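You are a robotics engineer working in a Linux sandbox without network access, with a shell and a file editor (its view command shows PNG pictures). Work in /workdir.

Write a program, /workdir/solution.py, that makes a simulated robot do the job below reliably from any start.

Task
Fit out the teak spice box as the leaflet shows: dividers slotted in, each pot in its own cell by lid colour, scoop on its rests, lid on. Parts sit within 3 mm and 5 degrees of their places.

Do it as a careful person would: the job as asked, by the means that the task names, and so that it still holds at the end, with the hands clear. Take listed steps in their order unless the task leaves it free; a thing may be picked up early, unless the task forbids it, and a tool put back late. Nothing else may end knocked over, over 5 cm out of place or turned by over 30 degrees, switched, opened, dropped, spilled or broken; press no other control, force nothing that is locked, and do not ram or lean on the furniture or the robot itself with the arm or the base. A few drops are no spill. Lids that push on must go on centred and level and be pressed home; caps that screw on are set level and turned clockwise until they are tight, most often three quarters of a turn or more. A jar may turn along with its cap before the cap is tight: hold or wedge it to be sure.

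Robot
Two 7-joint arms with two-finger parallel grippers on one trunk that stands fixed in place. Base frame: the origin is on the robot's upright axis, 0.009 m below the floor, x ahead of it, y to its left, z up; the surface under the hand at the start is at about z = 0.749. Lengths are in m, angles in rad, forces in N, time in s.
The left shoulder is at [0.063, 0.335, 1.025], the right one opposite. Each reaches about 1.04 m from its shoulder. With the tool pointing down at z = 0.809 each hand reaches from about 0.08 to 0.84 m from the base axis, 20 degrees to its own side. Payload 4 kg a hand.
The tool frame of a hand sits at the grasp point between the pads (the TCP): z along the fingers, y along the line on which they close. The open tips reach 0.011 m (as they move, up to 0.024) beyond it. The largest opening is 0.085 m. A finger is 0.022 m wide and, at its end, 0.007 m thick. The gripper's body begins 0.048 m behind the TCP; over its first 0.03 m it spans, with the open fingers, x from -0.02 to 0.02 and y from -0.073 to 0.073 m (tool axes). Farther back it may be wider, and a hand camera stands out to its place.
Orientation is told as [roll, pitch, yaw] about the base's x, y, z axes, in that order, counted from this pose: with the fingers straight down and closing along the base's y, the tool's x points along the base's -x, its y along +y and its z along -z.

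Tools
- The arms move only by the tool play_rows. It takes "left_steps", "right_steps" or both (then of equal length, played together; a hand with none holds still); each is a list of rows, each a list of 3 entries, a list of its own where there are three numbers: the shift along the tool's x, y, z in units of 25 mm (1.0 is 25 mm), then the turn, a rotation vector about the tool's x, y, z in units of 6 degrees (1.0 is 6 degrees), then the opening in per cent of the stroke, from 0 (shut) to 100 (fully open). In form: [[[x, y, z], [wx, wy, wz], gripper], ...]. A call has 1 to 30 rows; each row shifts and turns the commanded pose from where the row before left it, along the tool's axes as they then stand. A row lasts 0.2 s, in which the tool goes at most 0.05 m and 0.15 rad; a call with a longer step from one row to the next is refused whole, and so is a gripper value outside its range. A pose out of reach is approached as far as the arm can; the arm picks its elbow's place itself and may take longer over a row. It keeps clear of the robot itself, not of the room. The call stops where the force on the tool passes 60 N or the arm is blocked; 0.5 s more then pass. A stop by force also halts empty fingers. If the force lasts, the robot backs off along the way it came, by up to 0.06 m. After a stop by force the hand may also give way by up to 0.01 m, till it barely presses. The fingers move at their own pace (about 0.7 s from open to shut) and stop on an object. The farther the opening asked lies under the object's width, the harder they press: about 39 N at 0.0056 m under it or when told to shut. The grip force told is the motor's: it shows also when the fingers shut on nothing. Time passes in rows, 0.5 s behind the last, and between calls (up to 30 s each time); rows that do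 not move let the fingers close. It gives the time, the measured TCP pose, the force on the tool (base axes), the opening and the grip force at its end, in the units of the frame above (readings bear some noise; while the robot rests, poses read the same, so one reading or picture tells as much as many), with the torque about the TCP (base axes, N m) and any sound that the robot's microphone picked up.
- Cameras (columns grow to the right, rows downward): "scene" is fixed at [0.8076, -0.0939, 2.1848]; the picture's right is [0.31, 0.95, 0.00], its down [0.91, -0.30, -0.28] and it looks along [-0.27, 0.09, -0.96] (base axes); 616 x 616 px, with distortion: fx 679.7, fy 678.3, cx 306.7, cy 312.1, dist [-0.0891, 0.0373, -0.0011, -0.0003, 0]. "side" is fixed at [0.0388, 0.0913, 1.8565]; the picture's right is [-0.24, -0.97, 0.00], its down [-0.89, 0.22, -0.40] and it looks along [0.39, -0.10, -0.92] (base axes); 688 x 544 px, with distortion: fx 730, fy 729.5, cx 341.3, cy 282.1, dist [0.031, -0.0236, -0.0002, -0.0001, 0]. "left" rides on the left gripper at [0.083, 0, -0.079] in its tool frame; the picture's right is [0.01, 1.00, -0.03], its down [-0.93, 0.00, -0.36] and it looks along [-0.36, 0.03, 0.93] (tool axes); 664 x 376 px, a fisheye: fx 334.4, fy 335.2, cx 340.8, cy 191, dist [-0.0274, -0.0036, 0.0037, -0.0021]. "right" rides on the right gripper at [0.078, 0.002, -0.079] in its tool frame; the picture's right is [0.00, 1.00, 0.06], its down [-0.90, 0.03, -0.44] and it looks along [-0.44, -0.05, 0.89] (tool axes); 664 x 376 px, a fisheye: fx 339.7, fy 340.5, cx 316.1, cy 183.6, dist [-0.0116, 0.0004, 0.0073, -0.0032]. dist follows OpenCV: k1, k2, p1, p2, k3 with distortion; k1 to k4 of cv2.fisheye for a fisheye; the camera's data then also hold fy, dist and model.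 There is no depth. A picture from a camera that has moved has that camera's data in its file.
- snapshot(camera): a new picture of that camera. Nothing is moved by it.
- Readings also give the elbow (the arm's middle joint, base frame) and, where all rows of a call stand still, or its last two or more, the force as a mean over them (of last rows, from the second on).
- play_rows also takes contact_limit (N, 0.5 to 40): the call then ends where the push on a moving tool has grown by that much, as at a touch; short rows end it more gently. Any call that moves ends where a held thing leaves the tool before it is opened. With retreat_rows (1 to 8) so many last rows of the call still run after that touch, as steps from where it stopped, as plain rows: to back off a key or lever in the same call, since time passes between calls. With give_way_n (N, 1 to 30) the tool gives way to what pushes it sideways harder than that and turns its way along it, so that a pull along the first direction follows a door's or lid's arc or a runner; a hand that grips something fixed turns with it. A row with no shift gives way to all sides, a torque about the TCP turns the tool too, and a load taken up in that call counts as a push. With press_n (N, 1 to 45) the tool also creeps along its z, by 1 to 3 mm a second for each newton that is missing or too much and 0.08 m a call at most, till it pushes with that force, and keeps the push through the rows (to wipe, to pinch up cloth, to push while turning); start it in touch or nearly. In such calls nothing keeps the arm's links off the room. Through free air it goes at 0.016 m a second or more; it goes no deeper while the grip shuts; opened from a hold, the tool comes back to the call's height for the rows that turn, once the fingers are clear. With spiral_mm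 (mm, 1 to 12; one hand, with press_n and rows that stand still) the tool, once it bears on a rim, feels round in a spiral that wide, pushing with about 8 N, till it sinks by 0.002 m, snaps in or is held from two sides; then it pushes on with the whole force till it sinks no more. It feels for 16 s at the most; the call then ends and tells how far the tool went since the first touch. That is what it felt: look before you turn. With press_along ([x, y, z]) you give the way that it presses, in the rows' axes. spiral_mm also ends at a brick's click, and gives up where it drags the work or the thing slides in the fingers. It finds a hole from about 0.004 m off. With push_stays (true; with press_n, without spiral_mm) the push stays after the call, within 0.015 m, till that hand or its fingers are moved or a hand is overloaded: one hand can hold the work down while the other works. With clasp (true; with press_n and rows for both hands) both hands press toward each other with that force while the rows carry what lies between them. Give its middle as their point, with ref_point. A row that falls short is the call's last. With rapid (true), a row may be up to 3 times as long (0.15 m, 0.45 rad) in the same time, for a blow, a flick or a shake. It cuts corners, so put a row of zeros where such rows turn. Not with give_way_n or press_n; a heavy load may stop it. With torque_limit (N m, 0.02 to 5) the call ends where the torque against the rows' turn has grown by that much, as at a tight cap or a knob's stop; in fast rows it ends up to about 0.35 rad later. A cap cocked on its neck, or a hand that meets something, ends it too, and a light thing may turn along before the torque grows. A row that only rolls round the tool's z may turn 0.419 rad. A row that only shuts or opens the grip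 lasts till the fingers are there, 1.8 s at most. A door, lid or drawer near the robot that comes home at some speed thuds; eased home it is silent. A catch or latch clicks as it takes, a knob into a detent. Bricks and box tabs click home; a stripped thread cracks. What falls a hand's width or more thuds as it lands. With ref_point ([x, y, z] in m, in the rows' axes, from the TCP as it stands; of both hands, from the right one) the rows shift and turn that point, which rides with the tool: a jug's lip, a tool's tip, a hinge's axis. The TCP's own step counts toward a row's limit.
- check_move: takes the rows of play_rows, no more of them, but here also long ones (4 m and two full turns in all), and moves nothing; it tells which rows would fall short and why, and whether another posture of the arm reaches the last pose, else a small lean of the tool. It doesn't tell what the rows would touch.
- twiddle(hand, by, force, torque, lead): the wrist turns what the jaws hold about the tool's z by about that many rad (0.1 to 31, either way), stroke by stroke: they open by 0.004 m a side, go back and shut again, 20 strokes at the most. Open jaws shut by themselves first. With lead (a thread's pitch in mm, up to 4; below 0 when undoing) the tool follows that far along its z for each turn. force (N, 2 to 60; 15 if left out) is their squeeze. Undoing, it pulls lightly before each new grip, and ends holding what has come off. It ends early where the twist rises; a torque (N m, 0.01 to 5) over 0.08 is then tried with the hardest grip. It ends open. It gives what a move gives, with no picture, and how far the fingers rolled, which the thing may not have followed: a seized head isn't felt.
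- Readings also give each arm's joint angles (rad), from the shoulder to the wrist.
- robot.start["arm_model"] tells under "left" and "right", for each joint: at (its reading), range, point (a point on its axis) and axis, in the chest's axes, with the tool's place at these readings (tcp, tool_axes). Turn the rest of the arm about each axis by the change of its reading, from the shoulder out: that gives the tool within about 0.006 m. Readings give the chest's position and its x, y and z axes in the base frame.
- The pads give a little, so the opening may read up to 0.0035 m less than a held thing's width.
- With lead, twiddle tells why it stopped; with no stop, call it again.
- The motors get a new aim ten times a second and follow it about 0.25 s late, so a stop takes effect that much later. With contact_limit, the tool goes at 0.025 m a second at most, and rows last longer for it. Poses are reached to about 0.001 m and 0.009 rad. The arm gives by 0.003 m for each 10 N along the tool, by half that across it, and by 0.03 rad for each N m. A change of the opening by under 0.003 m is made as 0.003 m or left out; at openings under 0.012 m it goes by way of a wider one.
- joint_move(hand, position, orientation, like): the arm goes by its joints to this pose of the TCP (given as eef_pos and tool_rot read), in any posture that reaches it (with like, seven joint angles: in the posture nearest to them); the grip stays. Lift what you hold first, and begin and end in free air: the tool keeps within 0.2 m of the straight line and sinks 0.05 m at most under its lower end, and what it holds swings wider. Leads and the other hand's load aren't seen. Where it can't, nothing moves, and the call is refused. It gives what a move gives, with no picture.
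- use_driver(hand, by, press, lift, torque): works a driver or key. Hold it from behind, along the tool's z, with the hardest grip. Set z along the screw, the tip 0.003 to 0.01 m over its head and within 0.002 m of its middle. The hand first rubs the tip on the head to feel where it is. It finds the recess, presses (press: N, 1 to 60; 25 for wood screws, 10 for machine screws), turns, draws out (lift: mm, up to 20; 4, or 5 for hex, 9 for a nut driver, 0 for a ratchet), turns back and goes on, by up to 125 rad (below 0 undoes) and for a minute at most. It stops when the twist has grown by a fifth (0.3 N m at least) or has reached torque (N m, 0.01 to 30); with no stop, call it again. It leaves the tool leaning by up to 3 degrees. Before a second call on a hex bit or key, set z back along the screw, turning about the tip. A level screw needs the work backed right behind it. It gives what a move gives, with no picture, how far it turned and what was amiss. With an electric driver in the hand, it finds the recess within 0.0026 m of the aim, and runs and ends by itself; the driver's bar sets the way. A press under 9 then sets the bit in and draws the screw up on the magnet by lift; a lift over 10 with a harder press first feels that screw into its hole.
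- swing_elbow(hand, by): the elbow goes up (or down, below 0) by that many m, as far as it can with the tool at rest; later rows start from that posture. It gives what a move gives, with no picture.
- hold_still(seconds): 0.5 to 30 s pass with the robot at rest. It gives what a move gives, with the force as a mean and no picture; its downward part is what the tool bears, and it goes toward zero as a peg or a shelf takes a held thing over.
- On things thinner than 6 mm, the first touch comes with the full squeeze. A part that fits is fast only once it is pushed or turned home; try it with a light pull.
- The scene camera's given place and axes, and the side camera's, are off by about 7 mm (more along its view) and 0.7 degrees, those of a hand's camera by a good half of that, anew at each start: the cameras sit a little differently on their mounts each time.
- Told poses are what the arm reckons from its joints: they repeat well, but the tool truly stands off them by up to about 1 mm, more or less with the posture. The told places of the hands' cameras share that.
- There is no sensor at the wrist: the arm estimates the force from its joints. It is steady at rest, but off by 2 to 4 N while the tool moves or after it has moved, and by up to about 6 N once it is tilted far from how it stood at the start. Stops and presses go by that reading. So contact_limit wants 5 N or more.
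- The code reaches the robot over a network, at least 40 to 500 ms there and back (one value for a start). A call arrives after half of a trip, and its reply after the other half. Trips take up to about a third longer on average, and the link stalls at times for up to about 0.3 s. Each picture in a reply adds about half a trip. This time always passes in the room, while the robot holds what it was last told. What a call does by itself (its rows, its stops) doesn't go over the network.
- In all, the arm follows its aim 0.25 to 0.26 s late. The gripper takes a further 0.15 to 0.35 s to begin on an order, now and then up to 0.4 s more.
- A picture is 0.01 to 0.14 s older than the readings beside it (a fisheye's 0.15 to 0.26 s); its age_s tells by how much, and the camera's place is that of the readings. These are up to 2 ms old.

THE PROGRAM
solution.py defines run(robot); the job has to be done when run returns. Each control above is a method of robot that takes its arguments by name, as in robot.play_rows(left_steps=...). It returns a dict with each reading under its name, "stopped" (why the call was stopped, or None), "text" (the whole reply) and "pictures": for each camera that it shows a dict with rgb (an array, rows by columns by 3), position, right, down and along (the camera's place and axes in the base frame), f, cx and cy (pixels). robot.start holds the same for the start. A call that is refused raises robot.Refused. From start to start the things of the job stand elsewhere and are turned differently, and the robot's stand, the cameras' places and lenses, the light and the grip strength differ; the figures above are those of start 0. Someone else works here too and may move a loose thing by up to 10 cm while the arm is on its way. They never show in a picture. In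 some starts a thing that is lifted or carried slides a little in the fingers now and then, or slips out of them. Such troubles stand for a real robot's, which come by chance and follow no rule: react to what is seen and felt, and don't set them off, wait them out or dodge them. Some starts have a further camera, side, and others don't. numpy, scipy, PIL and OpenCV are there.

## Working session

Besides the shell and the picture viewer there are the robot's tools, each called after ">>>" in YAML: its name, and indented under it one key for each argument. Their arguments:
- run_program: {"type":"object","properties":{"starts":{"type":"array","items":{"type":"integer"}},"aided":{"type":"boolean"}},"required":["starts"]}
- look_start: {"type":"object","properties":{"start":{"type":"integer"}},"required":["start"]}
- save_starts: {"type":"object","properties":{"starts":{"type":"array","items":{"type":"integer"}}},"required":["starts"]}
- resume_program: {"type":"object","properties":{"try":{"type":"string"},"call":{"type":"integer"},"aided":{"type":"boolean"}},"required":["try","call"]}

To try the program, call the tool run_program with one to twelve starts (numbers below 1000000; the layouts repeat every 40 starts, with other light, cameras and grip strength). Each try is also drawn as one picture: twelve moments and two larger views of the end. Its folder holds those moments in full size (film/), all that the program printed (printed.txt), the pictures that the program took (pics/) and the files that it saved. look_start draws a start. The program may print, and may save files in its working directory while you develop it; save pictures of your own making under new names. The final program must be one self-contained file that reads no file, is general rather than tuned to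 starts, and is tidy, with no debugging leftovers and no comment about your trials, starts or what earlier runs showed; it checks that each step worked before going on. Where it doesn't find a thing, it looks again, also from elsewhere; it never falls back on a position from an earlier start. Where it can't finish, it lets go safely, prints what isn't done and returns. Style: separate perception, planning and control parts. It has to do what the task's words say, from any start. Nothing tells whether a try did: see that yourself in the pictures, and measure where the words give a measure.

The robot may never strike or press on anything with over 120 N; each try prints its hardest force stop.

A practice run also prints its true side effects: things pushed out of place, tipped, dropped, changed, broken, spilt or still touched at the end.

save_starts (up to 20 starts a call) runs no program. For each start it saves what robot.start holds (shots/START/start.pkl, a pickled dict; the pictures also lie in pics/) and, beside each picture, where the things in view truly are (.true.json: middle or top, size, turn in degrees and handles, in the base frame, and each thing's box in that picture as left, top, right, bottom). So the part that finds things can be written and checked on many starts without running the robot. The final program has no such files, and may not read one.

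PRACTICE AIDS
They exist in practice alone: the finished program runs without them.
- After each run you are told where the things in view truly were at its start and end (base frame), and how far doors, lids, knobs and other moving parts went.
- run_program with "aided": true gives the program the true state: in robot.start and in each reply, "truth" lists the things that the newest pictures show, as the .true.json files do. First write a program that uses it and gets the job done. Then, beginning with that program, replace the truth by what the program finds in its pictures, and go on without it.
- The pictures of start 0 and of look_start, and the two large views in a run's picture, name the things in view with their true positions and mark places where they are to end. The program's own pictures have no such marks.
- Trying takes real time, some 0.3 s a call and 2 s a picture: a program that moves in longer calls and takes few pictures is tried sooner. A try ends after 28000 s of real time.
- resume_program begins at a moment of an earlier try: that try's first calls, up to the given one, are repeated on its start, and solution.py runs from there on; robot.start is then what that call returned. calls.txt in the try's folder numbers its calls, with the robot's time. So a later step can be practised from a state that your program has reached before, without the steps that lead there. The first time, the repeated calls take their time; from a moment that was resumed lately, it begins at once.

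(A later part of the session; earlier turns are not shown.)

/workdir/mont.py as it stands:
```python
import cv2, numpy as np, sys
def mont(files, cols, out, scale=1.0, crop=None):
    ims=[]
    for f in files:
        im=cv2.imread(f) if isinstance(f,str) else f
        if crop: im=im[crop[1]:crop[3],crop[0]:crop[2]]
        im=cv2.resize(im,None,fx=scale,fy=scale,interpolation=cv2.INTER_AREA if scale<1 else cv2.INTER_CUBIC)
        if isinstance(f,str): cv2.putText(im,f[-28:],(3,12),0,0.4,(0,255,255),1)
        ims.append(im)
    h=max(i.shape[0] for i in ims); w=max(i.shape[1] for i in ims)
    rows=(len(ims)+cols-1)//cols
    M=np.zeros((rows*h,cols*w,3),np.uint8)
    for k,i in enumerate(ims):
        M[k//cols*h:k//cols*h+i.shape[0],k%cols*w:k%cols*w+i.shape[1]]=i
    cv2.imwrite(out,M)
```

View /workdir/v/a.png

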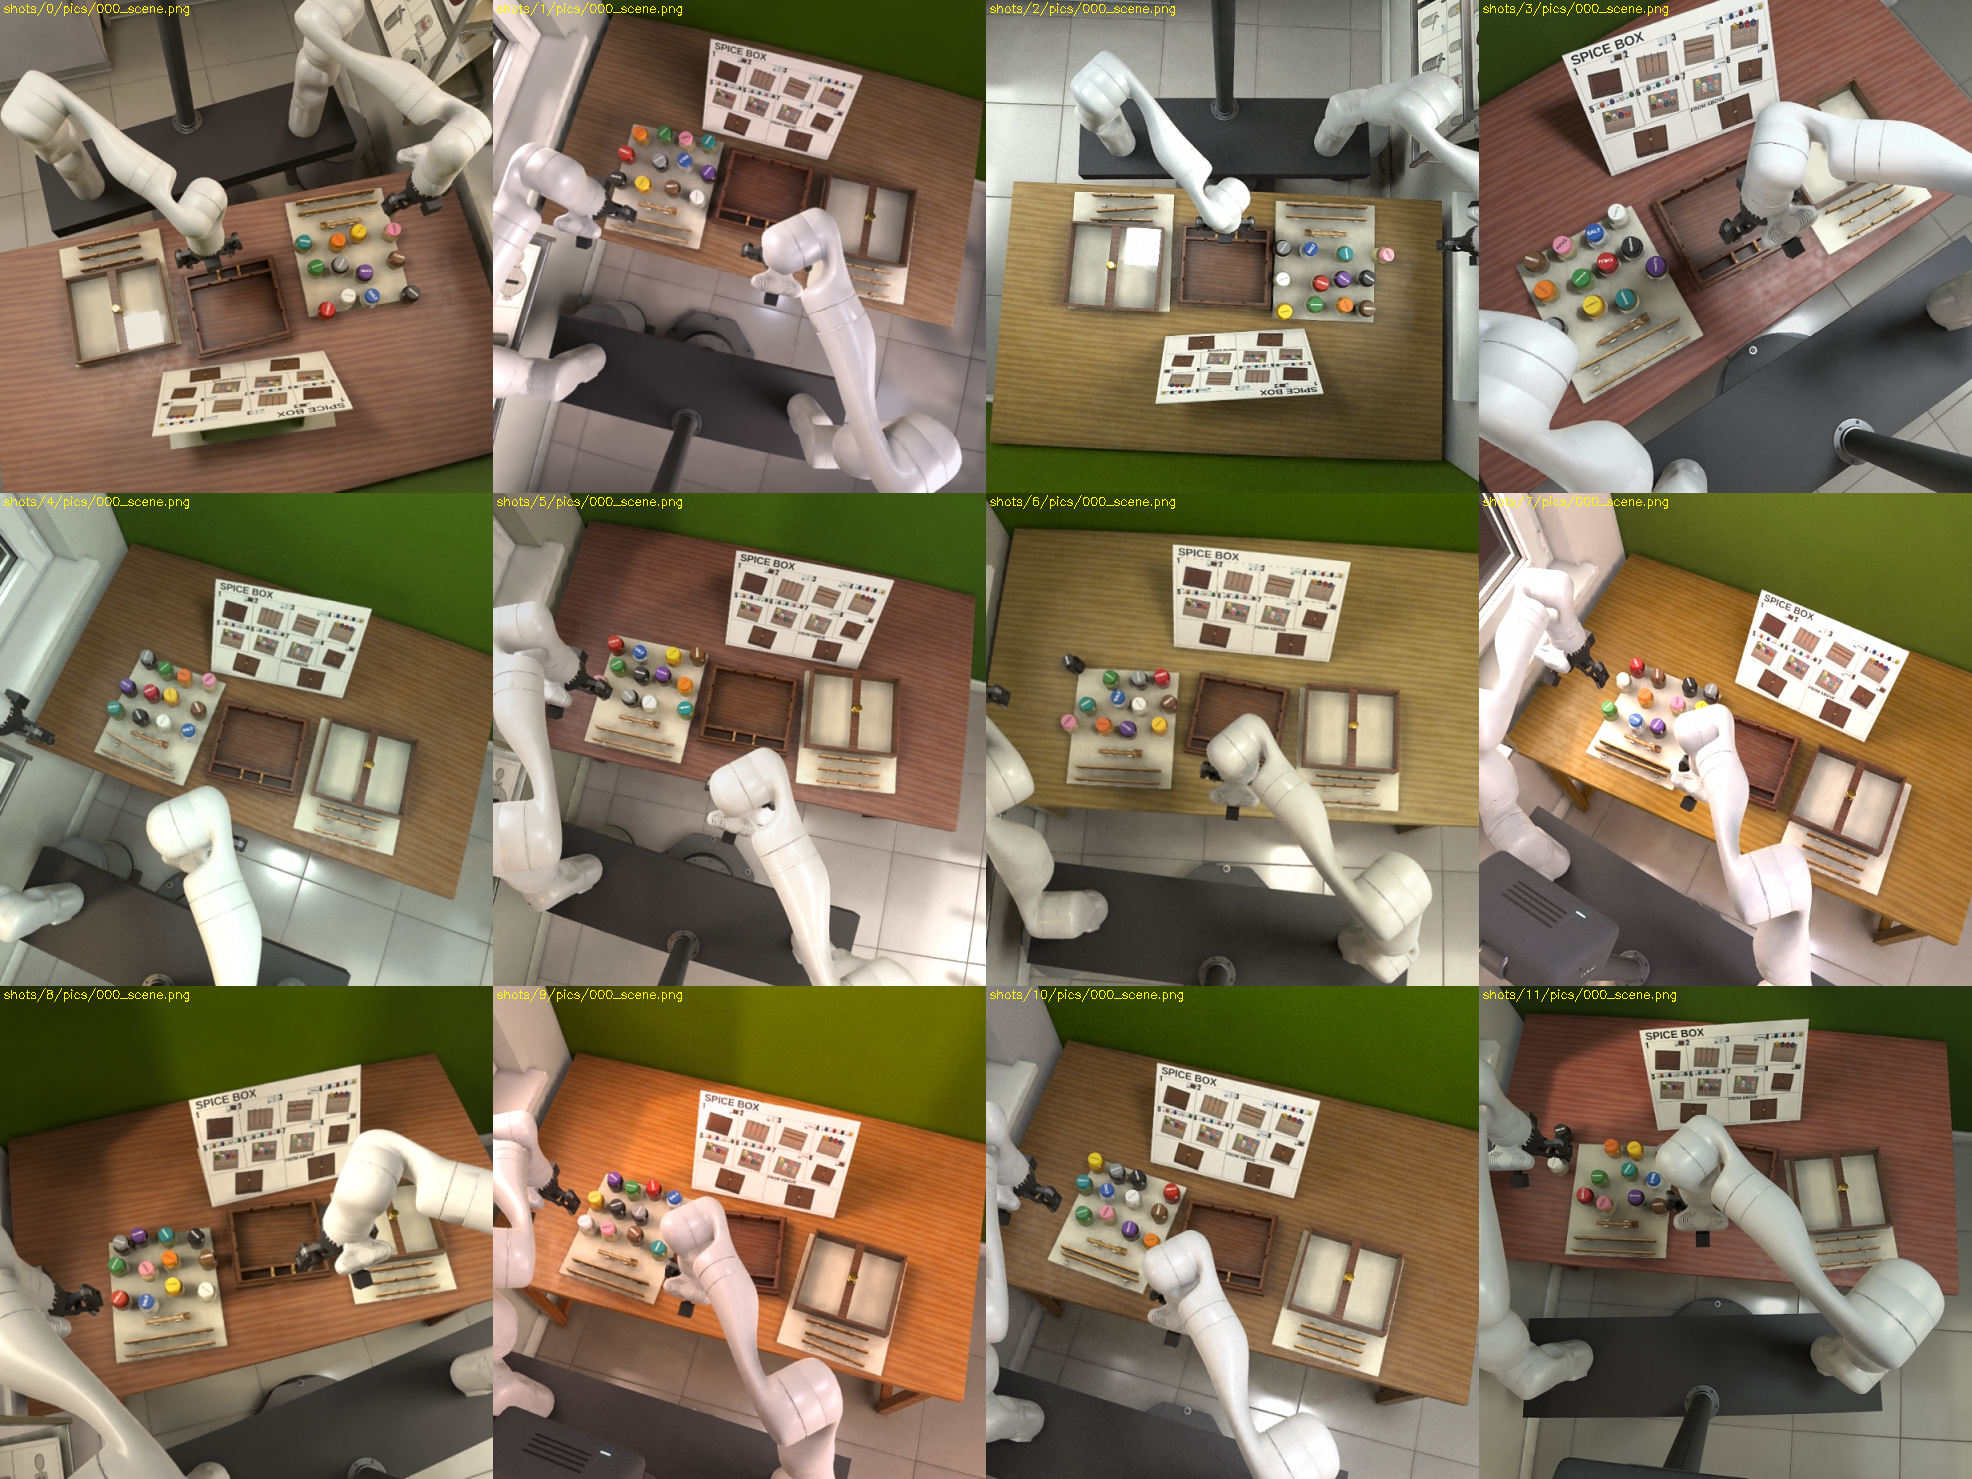

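```bash
cd /workdir; cat > base.py <<'E'
import math
import pickle
import cv2
import numpy as np
from scipy.spatial.transform import Rotation as Rot

DOWN = np.diag([-1.0, 1.0, -1.0])

class View:
    def __init__(self, pic):
        self.rgb = np.ascontiguousarray(pic["rgb"])
        self.pos = np.array(pic["position"], float)
        axes = np.array([pic["right"], pic["down"], pic["along"]], float).T
        u, _, vt = np.linalg.svd(axes)
        self.axes = u @ vt
        self.f = np.array([pic["f"], pic.get("fy", pic["f"])], float)
        self.c = np.array([pic["cx"], pic["cy"]], float)
        self.fisheye = pic.get("model") == "fisheye"
        self.dist = np.array(pic.get("dist", np.zeros(5)), float)

    def project(self, pts):
        q = (np.asarray(pts, float) - self.pos) @ self.axes
        x, y, z = q[..., 0], q[..., 1], q[..., 2]
        k = self.dist
        if self.fisheye:
            r = np.hypot(x, y) + 1e-12
            t = np.arctan2(r, z); t2 = t * t
            s = t * (1 + t2 * (k[0] + t2 * (k[1] + t2 * (k[2] + t2 * k[3])))) / r
            u, v = x * s, y * s
        else:
            z = np.maximum(z, 1e-6)
            x, y = x / z, y / z
            r2 = np.minimum(x * x + y * y, 1.0)
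            s = 1 + r2 * (k[0] + r2 * (k[1] + r2 * k[4]))
            u = x * s + 2 * k[2] * x * y + k[3] * (r2 + 2 * x * x)
            v = y * s + k[2] * (r2 + 2 * y * y) + 2 * k[3] * x * y
        return np.stack([u, v], -1) * self.f + self.c

    def rays(self, px):
        px = np.asarray(px, float)
        p = px.reshape(-1, 1, 2)
        K = np.array([[self.f[0], 0, self.c[0]], [0, self.f[1], self.c[1]], [0, 0, 1]])
        if self.fisheye:
            n = cv2.fisheye.undistortPoints(p, K, self.dist[:4])
        else:
            n = cv2.undistortPoints(p, K, self.dist)
        d = np.c_[n.reshape(-1, 2), np.ones(len(n))] @ self.axes.T
        d /= np.linalg.norm(d, axis=1, keepdims=True)
        return d.reshape(px.shape[:-1] + (3,))

    def on_level(self, px, z):
        d = self.rays(px)
        return self.pos + d * ((z - self.pos[2]) / d[..., 2])[..., None]

    def sample(self, pts):
        p = self.project(pts).astype(np.float32)
        return cv2.remap(self.rgb, p[..., 0], p[..., 1], cv2.INTER_CUBIC)

def tri(obs):
    A = np.zeros((3, 3)); b = np.zeros(3)
    for v, px in obs:
        d = v.rays(np.array(px, float)); M = np.eye(3) - np.outer(d, d)
        A += M; b += M @ v.pos
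    return np.linalg.solve(A, b)

def tool_axes(yaw=0.0, pitch=0.0, roll=0.0):
    return Rot.from_euler("xyz", [roll, pitch, yaw]).as_matrix() @ DOWN

class Arm:
    def __init__(self, robot, side):
        self.robot, self.side = robot, side
        self.last = robot.start
        self.p, self.R = self.measured()
        self.grip = min(100, self.last[side + "_width"] / 0.085 * 100)
    def measured(self):
        r = self.last[self.side + "_tool_rot"]
        return np.array(self.last[self.side + "_eef_pos"]), tool_axes(r[2], r[1], r[0])
    def rows(self, p, R, step=0.045, turn=0.14):
        dp = np.asarray(p) - self.p
        w = Rot.from_matrix(self.R.T @ R).as_rotvec()
        n = max(1, math.ceil(np.linalg.norm(dp) / step), math.ceil(np.linalg.norm(w) / turn))
        out = []
        Rc = self.R
        for i in range(n):
            out.append([(Rc.T @ dp / n / 0.025).tolist(), (w / n / math.radians(6)).tolist(), float(self.grip)])
            Rc = Rc @ Rot.from_rotvec(w / n).as_matrix()
        self.p, self.R = np.array(p, float), R
        return out
    def move(self, p, R=None, grip=None, step=0.045, **kw):
        if grip is not None: self.grip = grip
        rows = self.rows(p, self.R if R is None else R, step)
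        for i in range(0, len(rows), 30):
            self.last = self.robot.play_rows(**{self.side + "_steps": rows[i:i + 30]}, **kw)
            if self.last["stopped"]:
                print("STOP", self.last["stopped"])
                self.p, self.R = self.measured()
                break
        return self.last
E
python3 - <<'E'
from base import *
s=pickle.load(open('shots/0/start.pkl','rb'))
V={k:View(p) for k,p in s['pictures'].items()}
for a,b in [((441,510),(183,23)),((190,545),(464,9)),((407,439),(209,199)),((205,464),(453,186))]:
    print(tri([(V['scene'],a),(V['side'],b)]))
E
```

```text
[0.88174587 0.12656932 0.98673352]
[ 0.80498949 -0.29789147  0.9865584 ]
[0.73593831 0.15900482 0.71191769]
[ 0.65333598 -0.27055258  0.71688213]
```

```bash
cd /workdir; cat > ex1.py <<'E'

def cam_pose(arm, eye, yaw, pitch):
    R = tool_axes(yaw, pitch)
    return np.array(eye) - R @ np.array([0.08, 0, -0.079]), R

def run(robot):
    L, Rr = Arm(robot, "left"), Arm(robot, "right")
    log = []
    def shot(arm, tag):
        r = robot.snapshot(camera=arm.side)
        log.append((tag, r))
        print(tag, list(r["pictures"]), r["time_s"] if "time_s" in r else None)
        for t in r.get("truth", []):
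            if "pot" not in t["name"]: print("   ", t)
    d = math.radians
    r = Rr.move(*cam_pose(Rr, [0.50, -0.03, 1.02], d(-10), d(-35)))
    print(r["text"], r.keys(), list(r["pictures"]))
    shot(Rr, "leaf")
    Rr.move(*cam_pose(Rr, [0.62, 0.04, 0.97], d(-10), d(-35))); shot(Rr, "leafL")
    Rr.move(*cam_pose(Rr, [0.59, -0.16, 0.99], d(-10), d(-35))); shot(Rr, "leafR")
    Rr.move(*cam_pose(Rr, [0.45, -0.03, 0.98], d(0), d(0))); shot(Rr, "box")
    Rr.move(*cam_pose(Rr, [0.39, -0.03, 0.90], d(0), d(0))); shot(Rr, "boxnear")
    Rr.move(*cam_pose(Rr, [0.52, -0.03, 0.90], d(0), d(0))); shot(Rr, "boxfar")
    Rr.move(*cam_pose(Rr, [0.40, -0.2, 1.0], d(0), d(0)))
    Rr.move(*cam_pose(Rr, [0.33, -0.32, 0.98], d(0), d(0))); shot(Rr, "lid")
    Rr.move(*cam_pose(Rr, [0.16, -0.31, 0.89], d(0), d(-10))); shot(Rr, "short")
    L.move(*cam_pose(L, [0.22, 0.34, 0.91], d(0), d(-10))); shot(L, "long")
    L.move(*cam_pose(L, [0.32, 0.32, 0.92], d(0), d(0))); shot(L, "scoop")
    L.move(*cam_pose(L, [0.45, 0.32, 0.96], d(0), d(0))); shot(L, "pots")
    pickle.dump(log, open("log.pkl", "wb"))
E
cat base.py ex1.py > solution.py
```

```text
(no output)
```

>>> run_program:
  starts: [0]
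  aided: true

```text
start 0: the program ran to its end; ended at 30 s after 23 calls; force stops 0; side effects: none; picture: runs/003_start0/film.png
truly, at the start (base frame, m): teak spice box middle [0.531, -0.031, 0.769], turned -95.0 degrees; short divider middle [0.251, -0.312, 0.77], turned 85.0 degrees; short divider middle [0.285, -0.315, 0.77], turned 85.0 degrees; short divider middle [0.319, -0.317, 0.77], turned 85.0 degrees; long divider middle [0.321, 0.327, 0.77], turned 82.0 degrees; long divider middle [0.354, 0.322, 0.77], turned 82.0 degrees; turmeric pot middle [0.446, 0.342, 0.785], turned 122.0 degrees; pepper pot middle [0.647, 0.415, 0.785], turned -149.0 degrees; chilli pot middle [0.619, 0.188, 0.785], turned -31.0 degrees; salt pot middle [0.622, 0.31, 0.785], turned 18.0 degrees; cardamom pot middle [0.503, 0.2, 0.785], turned 91.0 degrees; urad dal pot middle [0.603, 0.25, 0.785], turned -117.0 degrees; cloves pot middle [0.556, 0.318, 0.785], turned -110.0 degrees; toor dal pot middle [0.453, 0.28, 0.785], turned 22.0 degrees; cumin pot middle [0.546, 0.416, 0.785], turned 54.0 degrees; hing pot middle [0.471, 0.433, 0.785], turned -11.0 degrees
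truly, at the end (base frame, m): teak spice box middle [0.531, -0.031, 0.769], turned -95.0 degrees; short divider middle [0.251, -0.312, 0.77], turned 85.0 degrees; short divider middle [0.285, -0.315, 0.77], turned 85.0 degrees; short divider middle [0.319, -0.317, 0.77], turned 85.0 degrees; long divider middle [0.321, 0.327, 0.77], turned 82.0 degrees; long divider middle [0.354, 0.322, 0.77], turned 82.0 degrees; turmeric pot middle [0.446, 0.342, 0.785], turned 122.0 degrees; pepper pot middle [0.647, 0.415, 0.785], turned -149.0 degrees; chilli pot middle [0.619, 0.188, 0.785], turned -31.0 degrees; salt pot middle [0.622, 0.31, 0.785], turned 18.0 degrees; cardamom pot middle [0.503, 0.2, 0.785], turned 91.0 degrees; urad dal pot middle [0.603, 0.25, 0.785], turned -117.0 degrees; cloves pot middle [0.556, 0.318, 0.785], turned -110.0 degrees; toor dal pot middle [0.453, 0.28, 0.785], turned 22.0 degrees; cumin pot middle [0.546, 0.416, 0.785], turned 54.0 degrees; hing pot middle [0.471, 0.433, 0.785], turned -11.0 degrees
[0.251, -0.312, 0.77], 'size': [0.17, 0.005, 0.027], 'yaw': 85.0, 'tilt': 0, 'foot_top_z': [0.756, 0.784]}
    {'name': 'short divider', 'centre': [0.285, -0.315, 0.77], 'size': [0.17, 0.005, 0.027], 'yaw': 85.0, 'tilt': 0, 'foot_top_z': [0.756, 0.784]}
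    {'name': 'short divider', 'centre': [0.319, -0.317, 0.77], 'size': [0.17, 0.005, 0.027], 'yaw': 85.0, 'tilt': 0, 'foot_top_z': [0.756, 0.784]}
    {'name': 'long divider', 'centre': [0.321, 0.327, 0.77], 'size': [0.227, 0.005, 0.027], 'yaw': 82.0, 'tilt': 0, 'foot_top_z': [0.756, 0.784]}
    {'name': 'long divider', 'centre': [0.354, 0.322, 0.77], 'size': [0.227, 0.005, 0.027], 'yaw': 82.0, 'tilt': 0, 'foot_top_z': [0.756, 0.784]}
scoop ['left'] None
    {'name': 'teak spice box', 'centre': [0.531, -0.031, 0.769], 'size': [0.256, 0.229, 0.041], 'yaw': -95.0, 'tilt': 0, 'foot_top_z': [0.749, 0.789]}
    {'name': 'short divider', 'centre': [0.251, -0.312, 0.77], 'size': [0.17, 0.005, 0.027], 'yaw': 85.0, 'tilt': 0, 'foot_top_z': [0.756, 0.784]}
    {'name': 'short divider', 'centre': [0.285, -0.315, 0.77], 'size': [0.17, 0.005, 0.027], 'yaw': 85.0, 'tilt': 0, 'foot_top_z': [0.756, 0.784]}
    {'name': 'short divider', 'centre': [0.319, -0.317, 0.77], 'size': [0.17, 0.005, 0.027], 'yaw': 85.0, 'tilt': 0, 'foot_top_z': [0.756, 0.784]}
    {'name': 'long divider', 'centre': [0.321, 0.327, 0.77], 'size': [0.227, 0.005, 0.027], 'yaw': 82.0, 'tilt': 0, 'foot_top_z': [0.756, 0.784]}
    {'name': 'long divider', 'centre': [0.354, 0.322, 0.77], 'size': [0.227, 0.005, 0.027], 'yaw': 82.0, 'tilt': 0, 'foot_top_z': [0.756, 0.784]}
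pots ['left'] None
    {'name': 'teak spice box', 'centre': [0.531, -0.031, 0.769], 'size': [0.256, 0.229, 0.041], 'yaw': -95.0, 'tilt': 0, 'foot_top_z': [0.749, 0.789]}
    {'name': 'short divider', 'centre': [0.251, -0.312, 0.77], 'size': [0.17, 0.005, 0.027], 'yaw': 85.0, 'tilt': 0, 'foot_top_z': [0.756, 0.784]}
    {'name': 'short divider', 'centre': [0.285, -0.315, 0.77], 'size': [0.17, 0.005, 0.027], 'yaw': 85.0, 'tilt': 0, 'foot_top_z': [0.756, 0.784]}
    {'name': 'short divider', 'centre': [0.319, -0.317, 0.77], 'size': [0.17, 0.005, 0.027], 'yaw': 85.0, 'tilt': 0, 'foot_top_z': [0.756, 0.784]}
    {'name': 'long divider', 'centre': [0.321, 0.327, 0.77], 'size': [0.227, 0.005, 0.027], 'yaw': 82.0, 'tilt': 0, 'foot_top_z': [0.756, 0.784]}
    {'name': 'long divider', 'centre': [0.354, 0.322, 0.77], 'size': [0.227, 0.005, 0.027], 'yaw': 82.0, 'tilt': 0, 'foot_top_z': [0.756, 0.784]}
```

```bash
cd /workdir; ls runs/003_start0 runs/003_start0/pics; head -40 runs/003_start0/printed.txt | cut -c1-600; cat runs/003_start0/calls.txt | cut -c1-150 | head -8; grep -o "'name': '[a-z ]*'" runs/003_start0/printed.txt | sort | uniq -c
python3 - <<'E'
from base import *
log=pickle.load(open('runs/003_start0/log.pkl','rb'))
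print(log[0][1].keys(), log[0][1]['text'])
for tag,r in log:
    p=list(r['pictures'].values())[0]
    cv2.imwrite(f'v/{tag}.png',cv2.resize(p['rgb'][...,::-1],None,fx=2,fy=2,interpolation=cv2.INTER_CUBIC))
print([t['name'] for t in log[-1][1]['truth']])
E
```

```text
runs/003_start0:
calls.txt
film
film.png
log.pkl
pics
printed.txt
solution.py

runs/003_start0/pics:
000_left.json
000_left.png
000_right.json
000_right.png
000_scene.json
000_scene.png
000_side.json
000_side.png
002_right.json
002_right.png
004_right.json
004_right.png
007_right.json
007_right.png
009_right.json
009_right.png
012_right.json
012_right.png
014_right.json
014_right.png
018_right.json
018_right.png
020_right.json
020_right.png
023_left.json
023_left.png
025_left.json
025_left.png
027_left.json
027_left.png
time_s: 1.7
left_eef_pos: [0.4919, 0.3886, 1.0662]
left_tool_rot: [0.002, 0.002, -0.005]
left_force: [-1.0, 0.3, 0.5]
left_moment: [-0.04, -0.13, -0.03]
left_width: 0.0852
left_grasp_force: 0.0
left_joint angles: [0.522, 0.401, 0.993, 1.45, -0.333, 1.47, -2.669]
left_elbow: [0.2107, 0.253, 1.41]
right_eef_pos: [0.6091, -0.0485, 1.0013]
right_tool_rot: [-0.005, -0.606, -0.176]
right_force: [0.4, -0.8, -0.6]
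right_moment: [0.09, 0.09, 0.23]
right_width: 0.0852
right_grasp_force: 0.1
right_joint angles: [0.611, 0.518, -0.131, 1.503, 0.73, 0.853, 1.836]
right_elbow: [0.233, -0.2151, 1.3911]
right joints allow a turn about the tool's z of: [6.283, -1.396]
chest position: [-0.0, -0.0001, 1.0248]
chest axes: [[1.0, 0.0, 0.0], [0.0, 1.0, 0.0], [0.0, 0.0, 1.0]] dict_keys(['stopped', 'text', 'time_s', 'left_eef_pos', 'left_tool_rot', 'left_force', 'left_moment', 'left_width', 'left_grasp_force', 'left_joint angles', 'left_elbow', 'right_eef_pos', 'right_tool_rot', 'right_force', 'right_moment', 'right_width', 'right_grasp_force', 'right_joint angles', 'right_elbow', "right joints allow a turn about the tool's z of", 'chest position', 'chest axes', 'truth', 'pictures']) []
leaf ['right'] None
    {'name': 'teak spice box', 'centre': [0.531, -0.031, 0.769], 'size': [0.256, 0.229, 0.041], 'yaw': -95.0, 'tilt': 0, 'foot_top_z': [0.749, 0.789]}
    {'name': 'short divider', 'centre': [0.251, -0.312, 0.77], 'size': [0.17, 0.005, 0.027], 'yaw': 85.0, 'tilt': 0, 'foot_top_z': [0.756, 0.784]}
    {'name': 'short divider', 'centre': [0.285, -0.315, 0.77], 'size': [0.17, 0.005, 0.027], 'yaw': 85.0, 'tilt': 0, 'foot_top_z': [0.756, 0.784]}
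    {'name': 'short divider', 'centre': [0.319, -0.317, 0.77], 'size': [0.17, 0.005, 0.027], 'yaw': 85.0, 'tilt': 0, 'foot_top_z': [0.756, 0.784]}
    {'name': 'long divider', 'centre': [0.321, 0.327, 0.77], 'size': [0.227, 0.005, 0.027], 'yaw': 82.0, 'tilt': 0, 'foot_top_z': [0.756, 0.784]}
    {'name': 'long divider', 'centre': [0.354, 0.322, 0.77], 'size': [0.227, 0.005, 0.027], 'yaw': 82.0, 'tilt': 0, 'foot_top_z': [0.756, 0.784]}
leafL ['right'] None
    {'name': 'teak spice box', 'centre': [0.531, -0.031, 0.769], 'size': [0.256, 0.229, 0.041], 'yaw': -95.0, 'tilt': 0, 'foot_top_z': [0.749, 0.789]}
    {'name': 'short divider', 'centre': [0.251, -0.312, 0.77], 'size': [0.17, 0.005, 0.027], 'yaw': 85.0, 'tilt': 0, 'foot_top_z': [0.756, 0.784]}
    {'name': 'short divider', 'centre': [0.285, -0.315, 0.77], 'size': [0.17, 0.005, 0.027], 'yaw': 85.0, 'tilt': 0, 'foot_top_z': [0.756, 0.784]}
    {'name': 'short divider', 'centre': [0.319, -0.317, 0.77], 'size': [0.17, 0.005, 0.027], 'yaw': 85.0, 'tilt': 0, 'foot_top_z': [0.756, 0.784]}
    {'name': 'long divider', 'centre': [0.321, 0.327, 0.77], 'size': [0.227, 0.005, 0.027], 'yaw': 82.0, 'tilt': 0, 'foot_top_z': [0.756, 0.784]}
    {'name': 'long divider', 'centre': [0.354, 0.322, 0.77], 'size': [0.227, 0.005, 0.027], 'yaw': 82.0, 'tilt': 0, 'foot_top_z': [0.756, 0.784]}
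leafR ['right'] None
    {'name': 'teak spice box', 'centre': [0.531, -0.031, 0.769], 'size': [0.256, 0.229, 0.041], 'yaw': -95.0, 'tilt': 0, 'foot_top_z': [0.749, 0.789]}
    {'name': 'short divider', 'centre': [0.251, -0.312, 0.77], 'size': [0.17, 0.005, 0.027], 'yaw': 85.0, 'tilt': 0, 'foot_top_z': [0.756, 0.784]}
    {'name': 'short divider', 'centre': [0.285, -0.315, 0.77], 'size': [0.17, 0.005, 0.027], 'yaw': 85.0, 'tilt': 0, 'foot_top_z': [0.756, 0.784]}
    {'name': 'short divider', 'centre': [0.319, -0.317, 0.77], 'size': [0.17, 0.005, 0.027], 'yaw': 85.0, 'tilt': 0, 'foot_top_z': [0.756, 0.784]}
    {'name': 'long divider', 'centre': [0.321, 0.327, 0.77], 'size': [0.227, 0.005, 0.027], 'yaw': 82.0, 'tilt': 0, 'foot_top_z': [0.756, 0.784]}
1 1.7 s play_rows
2 2.0 s snapshot
3 3.8 s play_rows
4 4.1 s snapshot
5 6.1 s play_rows
6 6.4 s snapshot
7 9.3 s play_rows
8 9.7 s snapshot
     22 'name': 'long divider'
     33 'name': 'short divider'
     11 'name': 'teak spice box'
dict_keys(['stopped', 'text', 'taken', 'truth', 'pictures']) taken
['teak spice box', 'short divider', 'short divider', 'short divider', 'long divider', 'long divider', 'turmeric pot', 'pepper pot', 'chilli pot', 'salt pot', 'cardamom pot', 'urad dal pot', 'cloves pot', 'toor dal pot', 'cumin pot', 'hing pot']
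```

View /workdir/v/leaf.png

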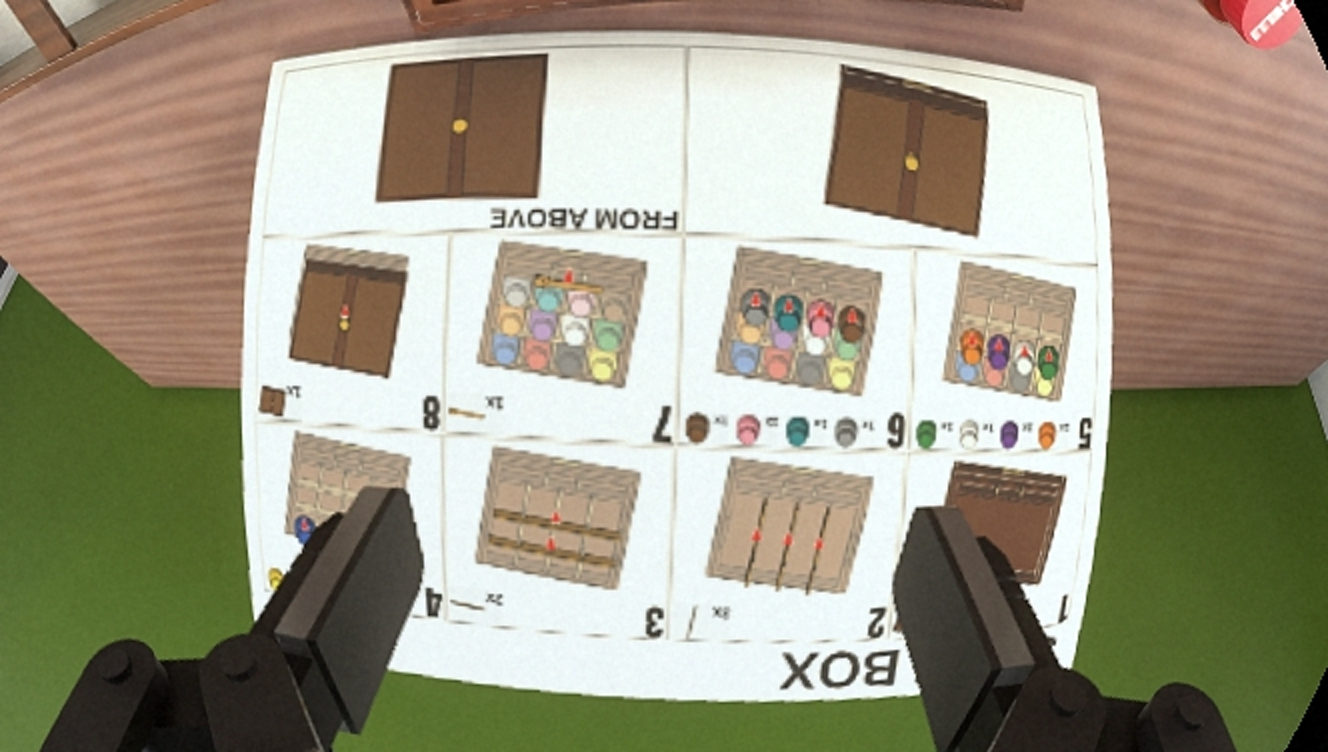

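View /workdir/v/leafL.png

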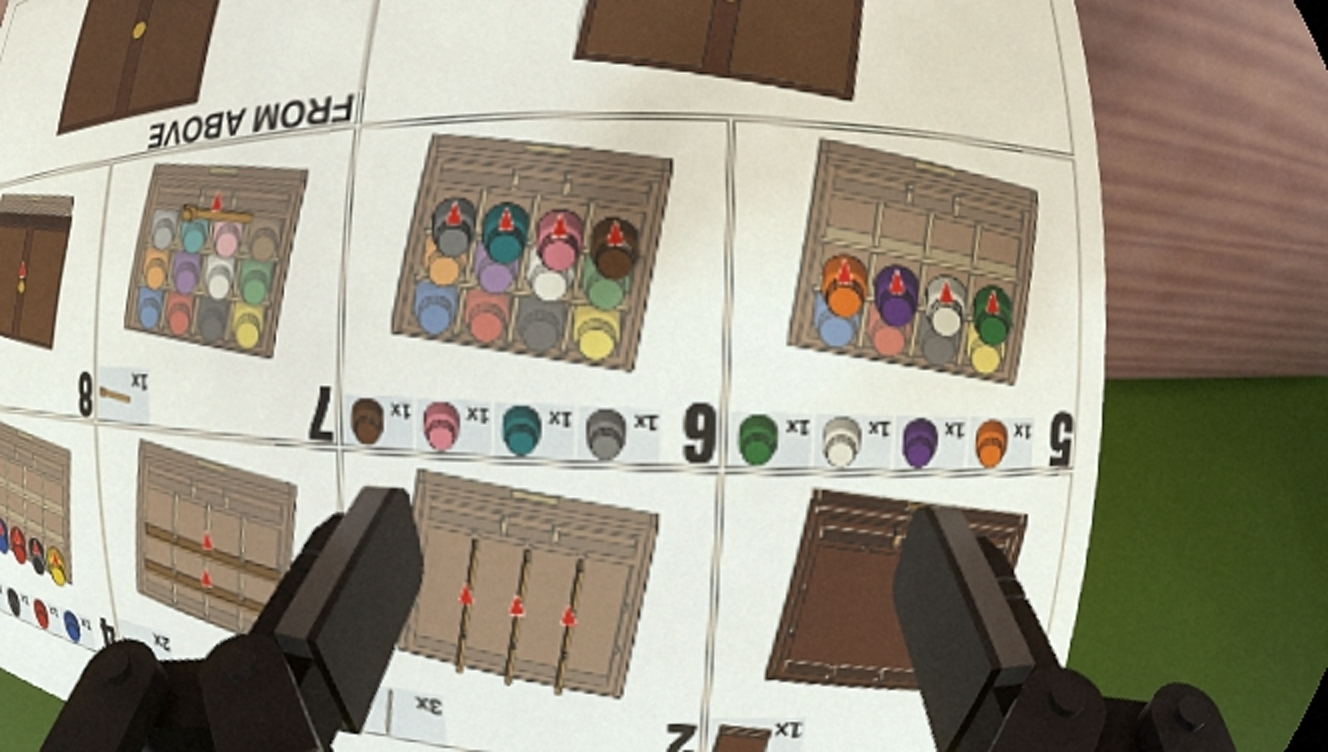

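View /workdir/v/leafR.png

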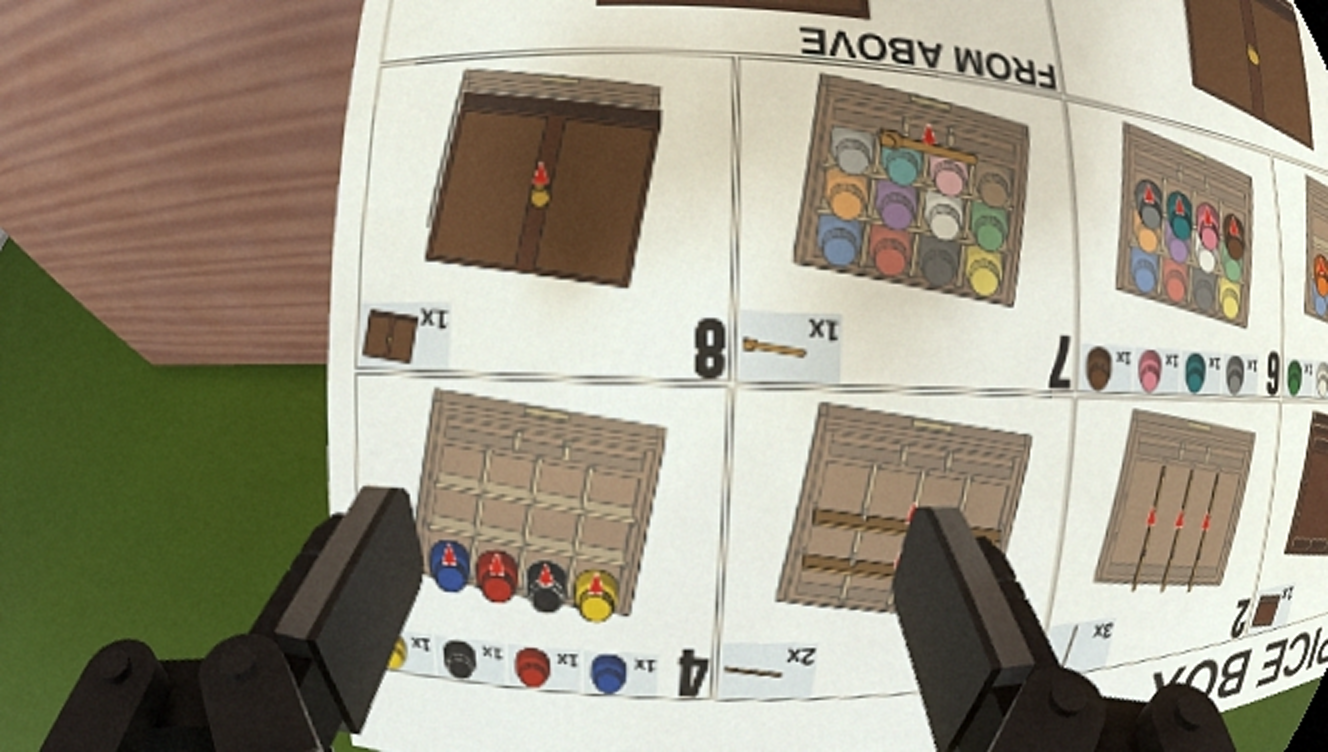

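View /workdir/v/box.png

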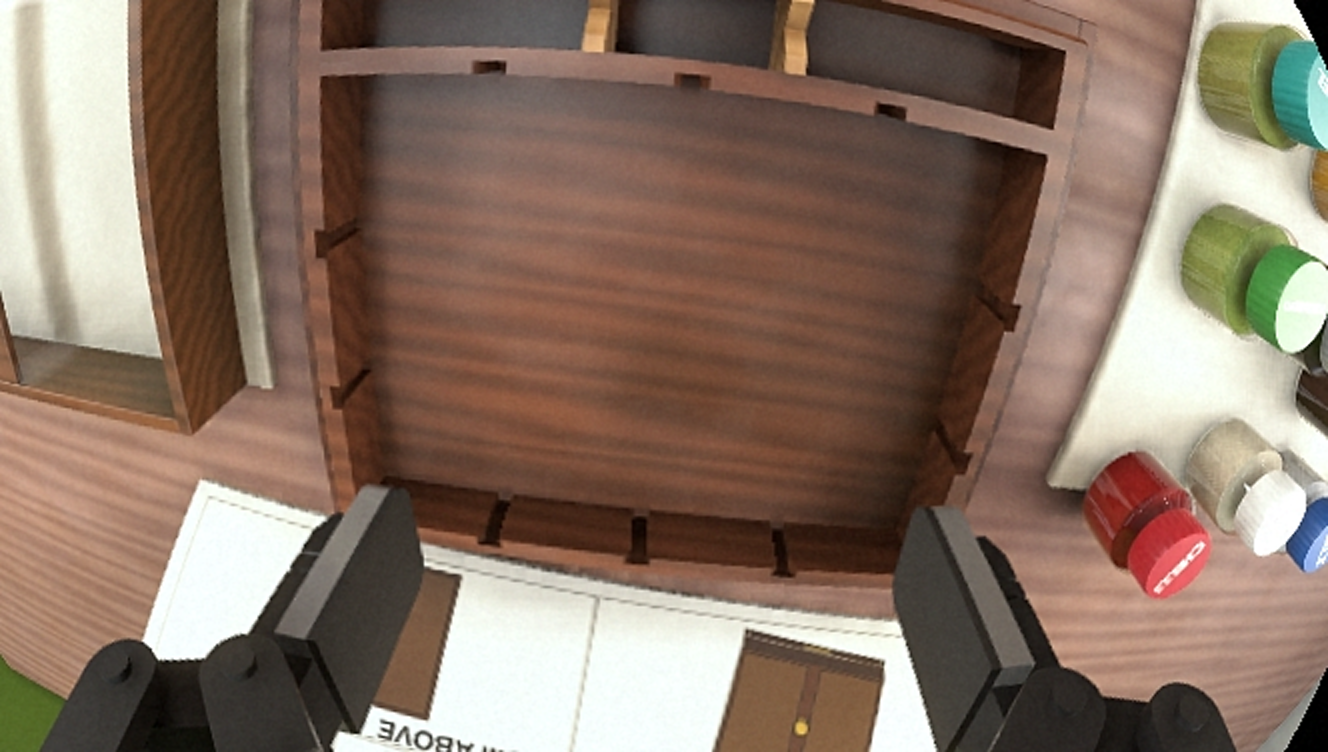

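View /workdir/v/boxnear.png

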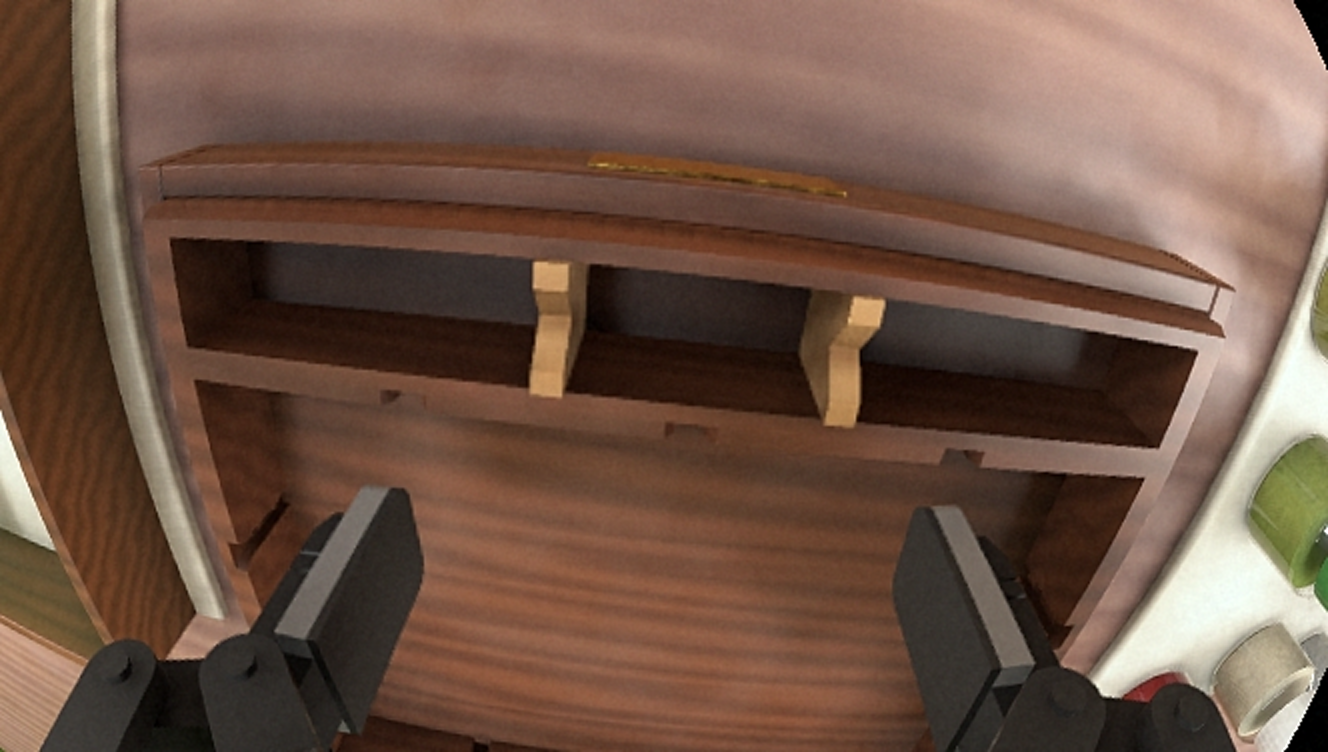

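View /workdir/v/short.png

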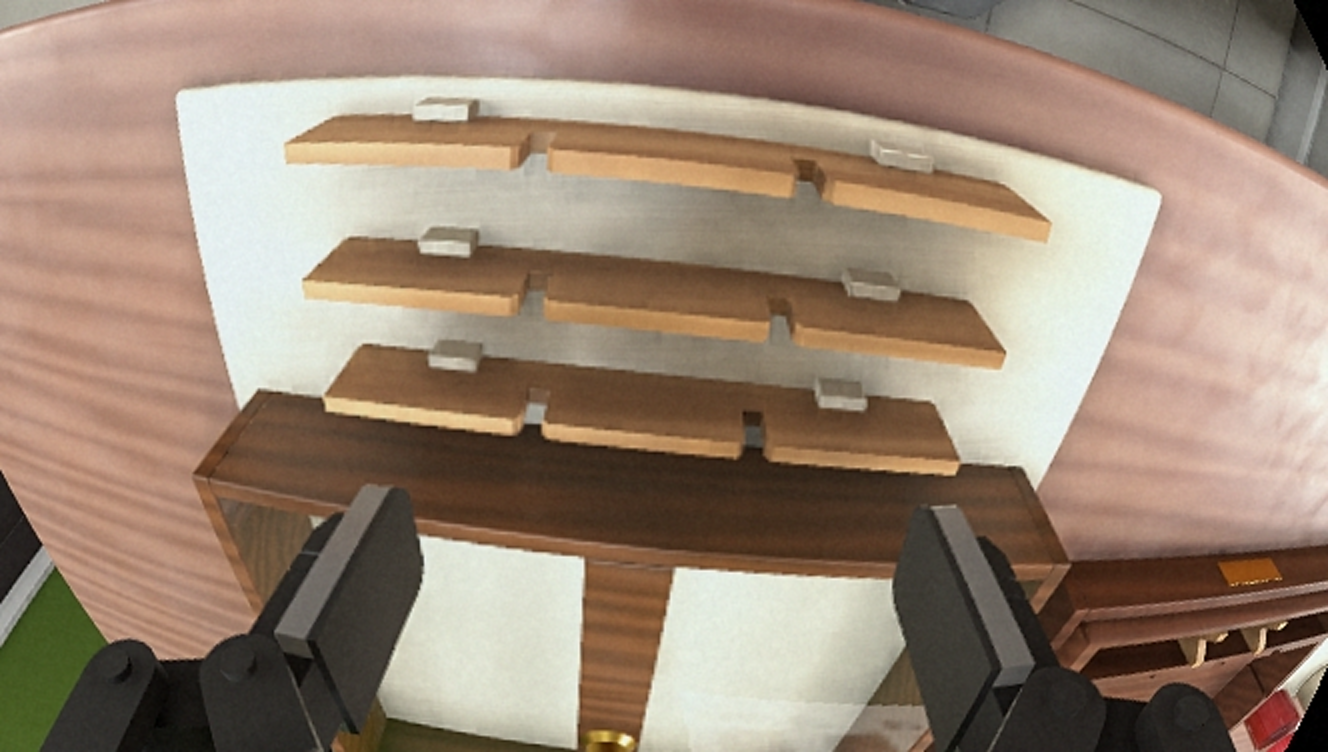

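View /workdir/v/long.png

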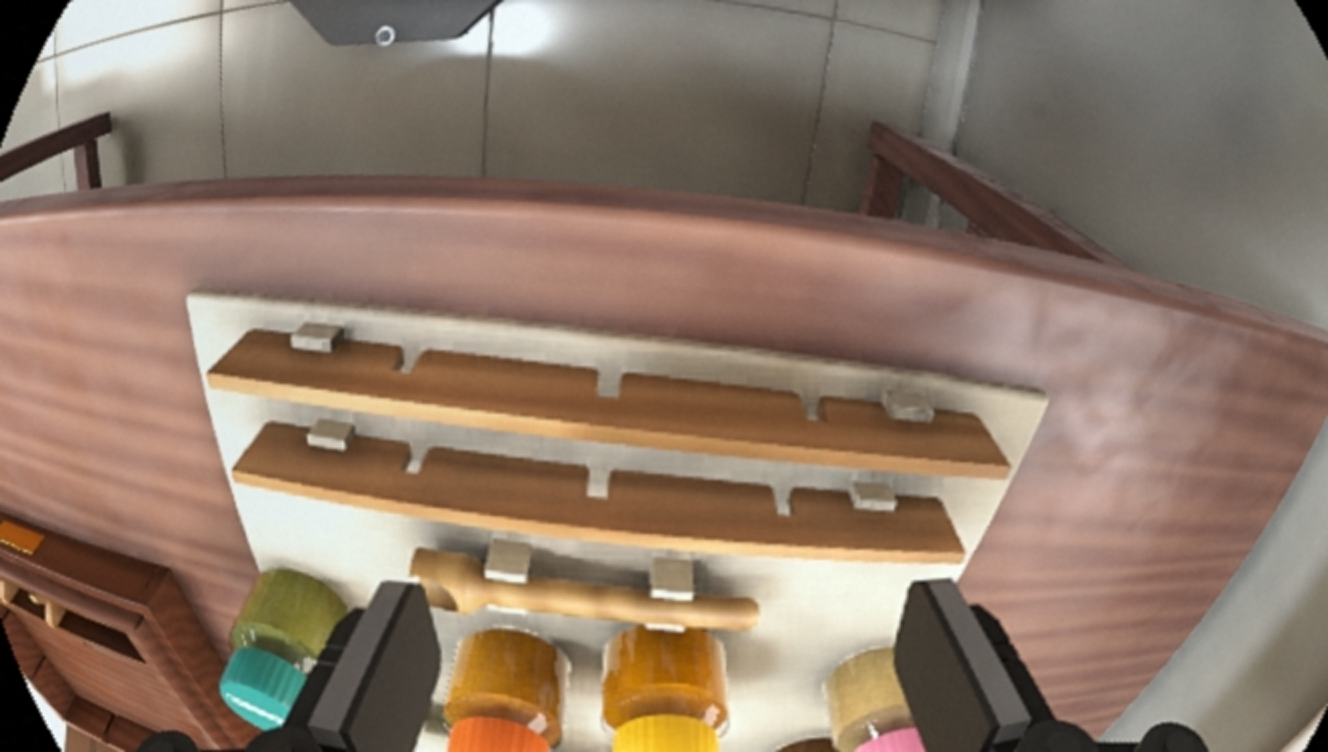

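```bash
cd /workdir; python3 -c "
from mont import *
mont([f'v/{i}.png' for i in ['boxfar','lid','scoop','pots']],2,'v/a.png',0.72)
"
```

```text
(no output)
```

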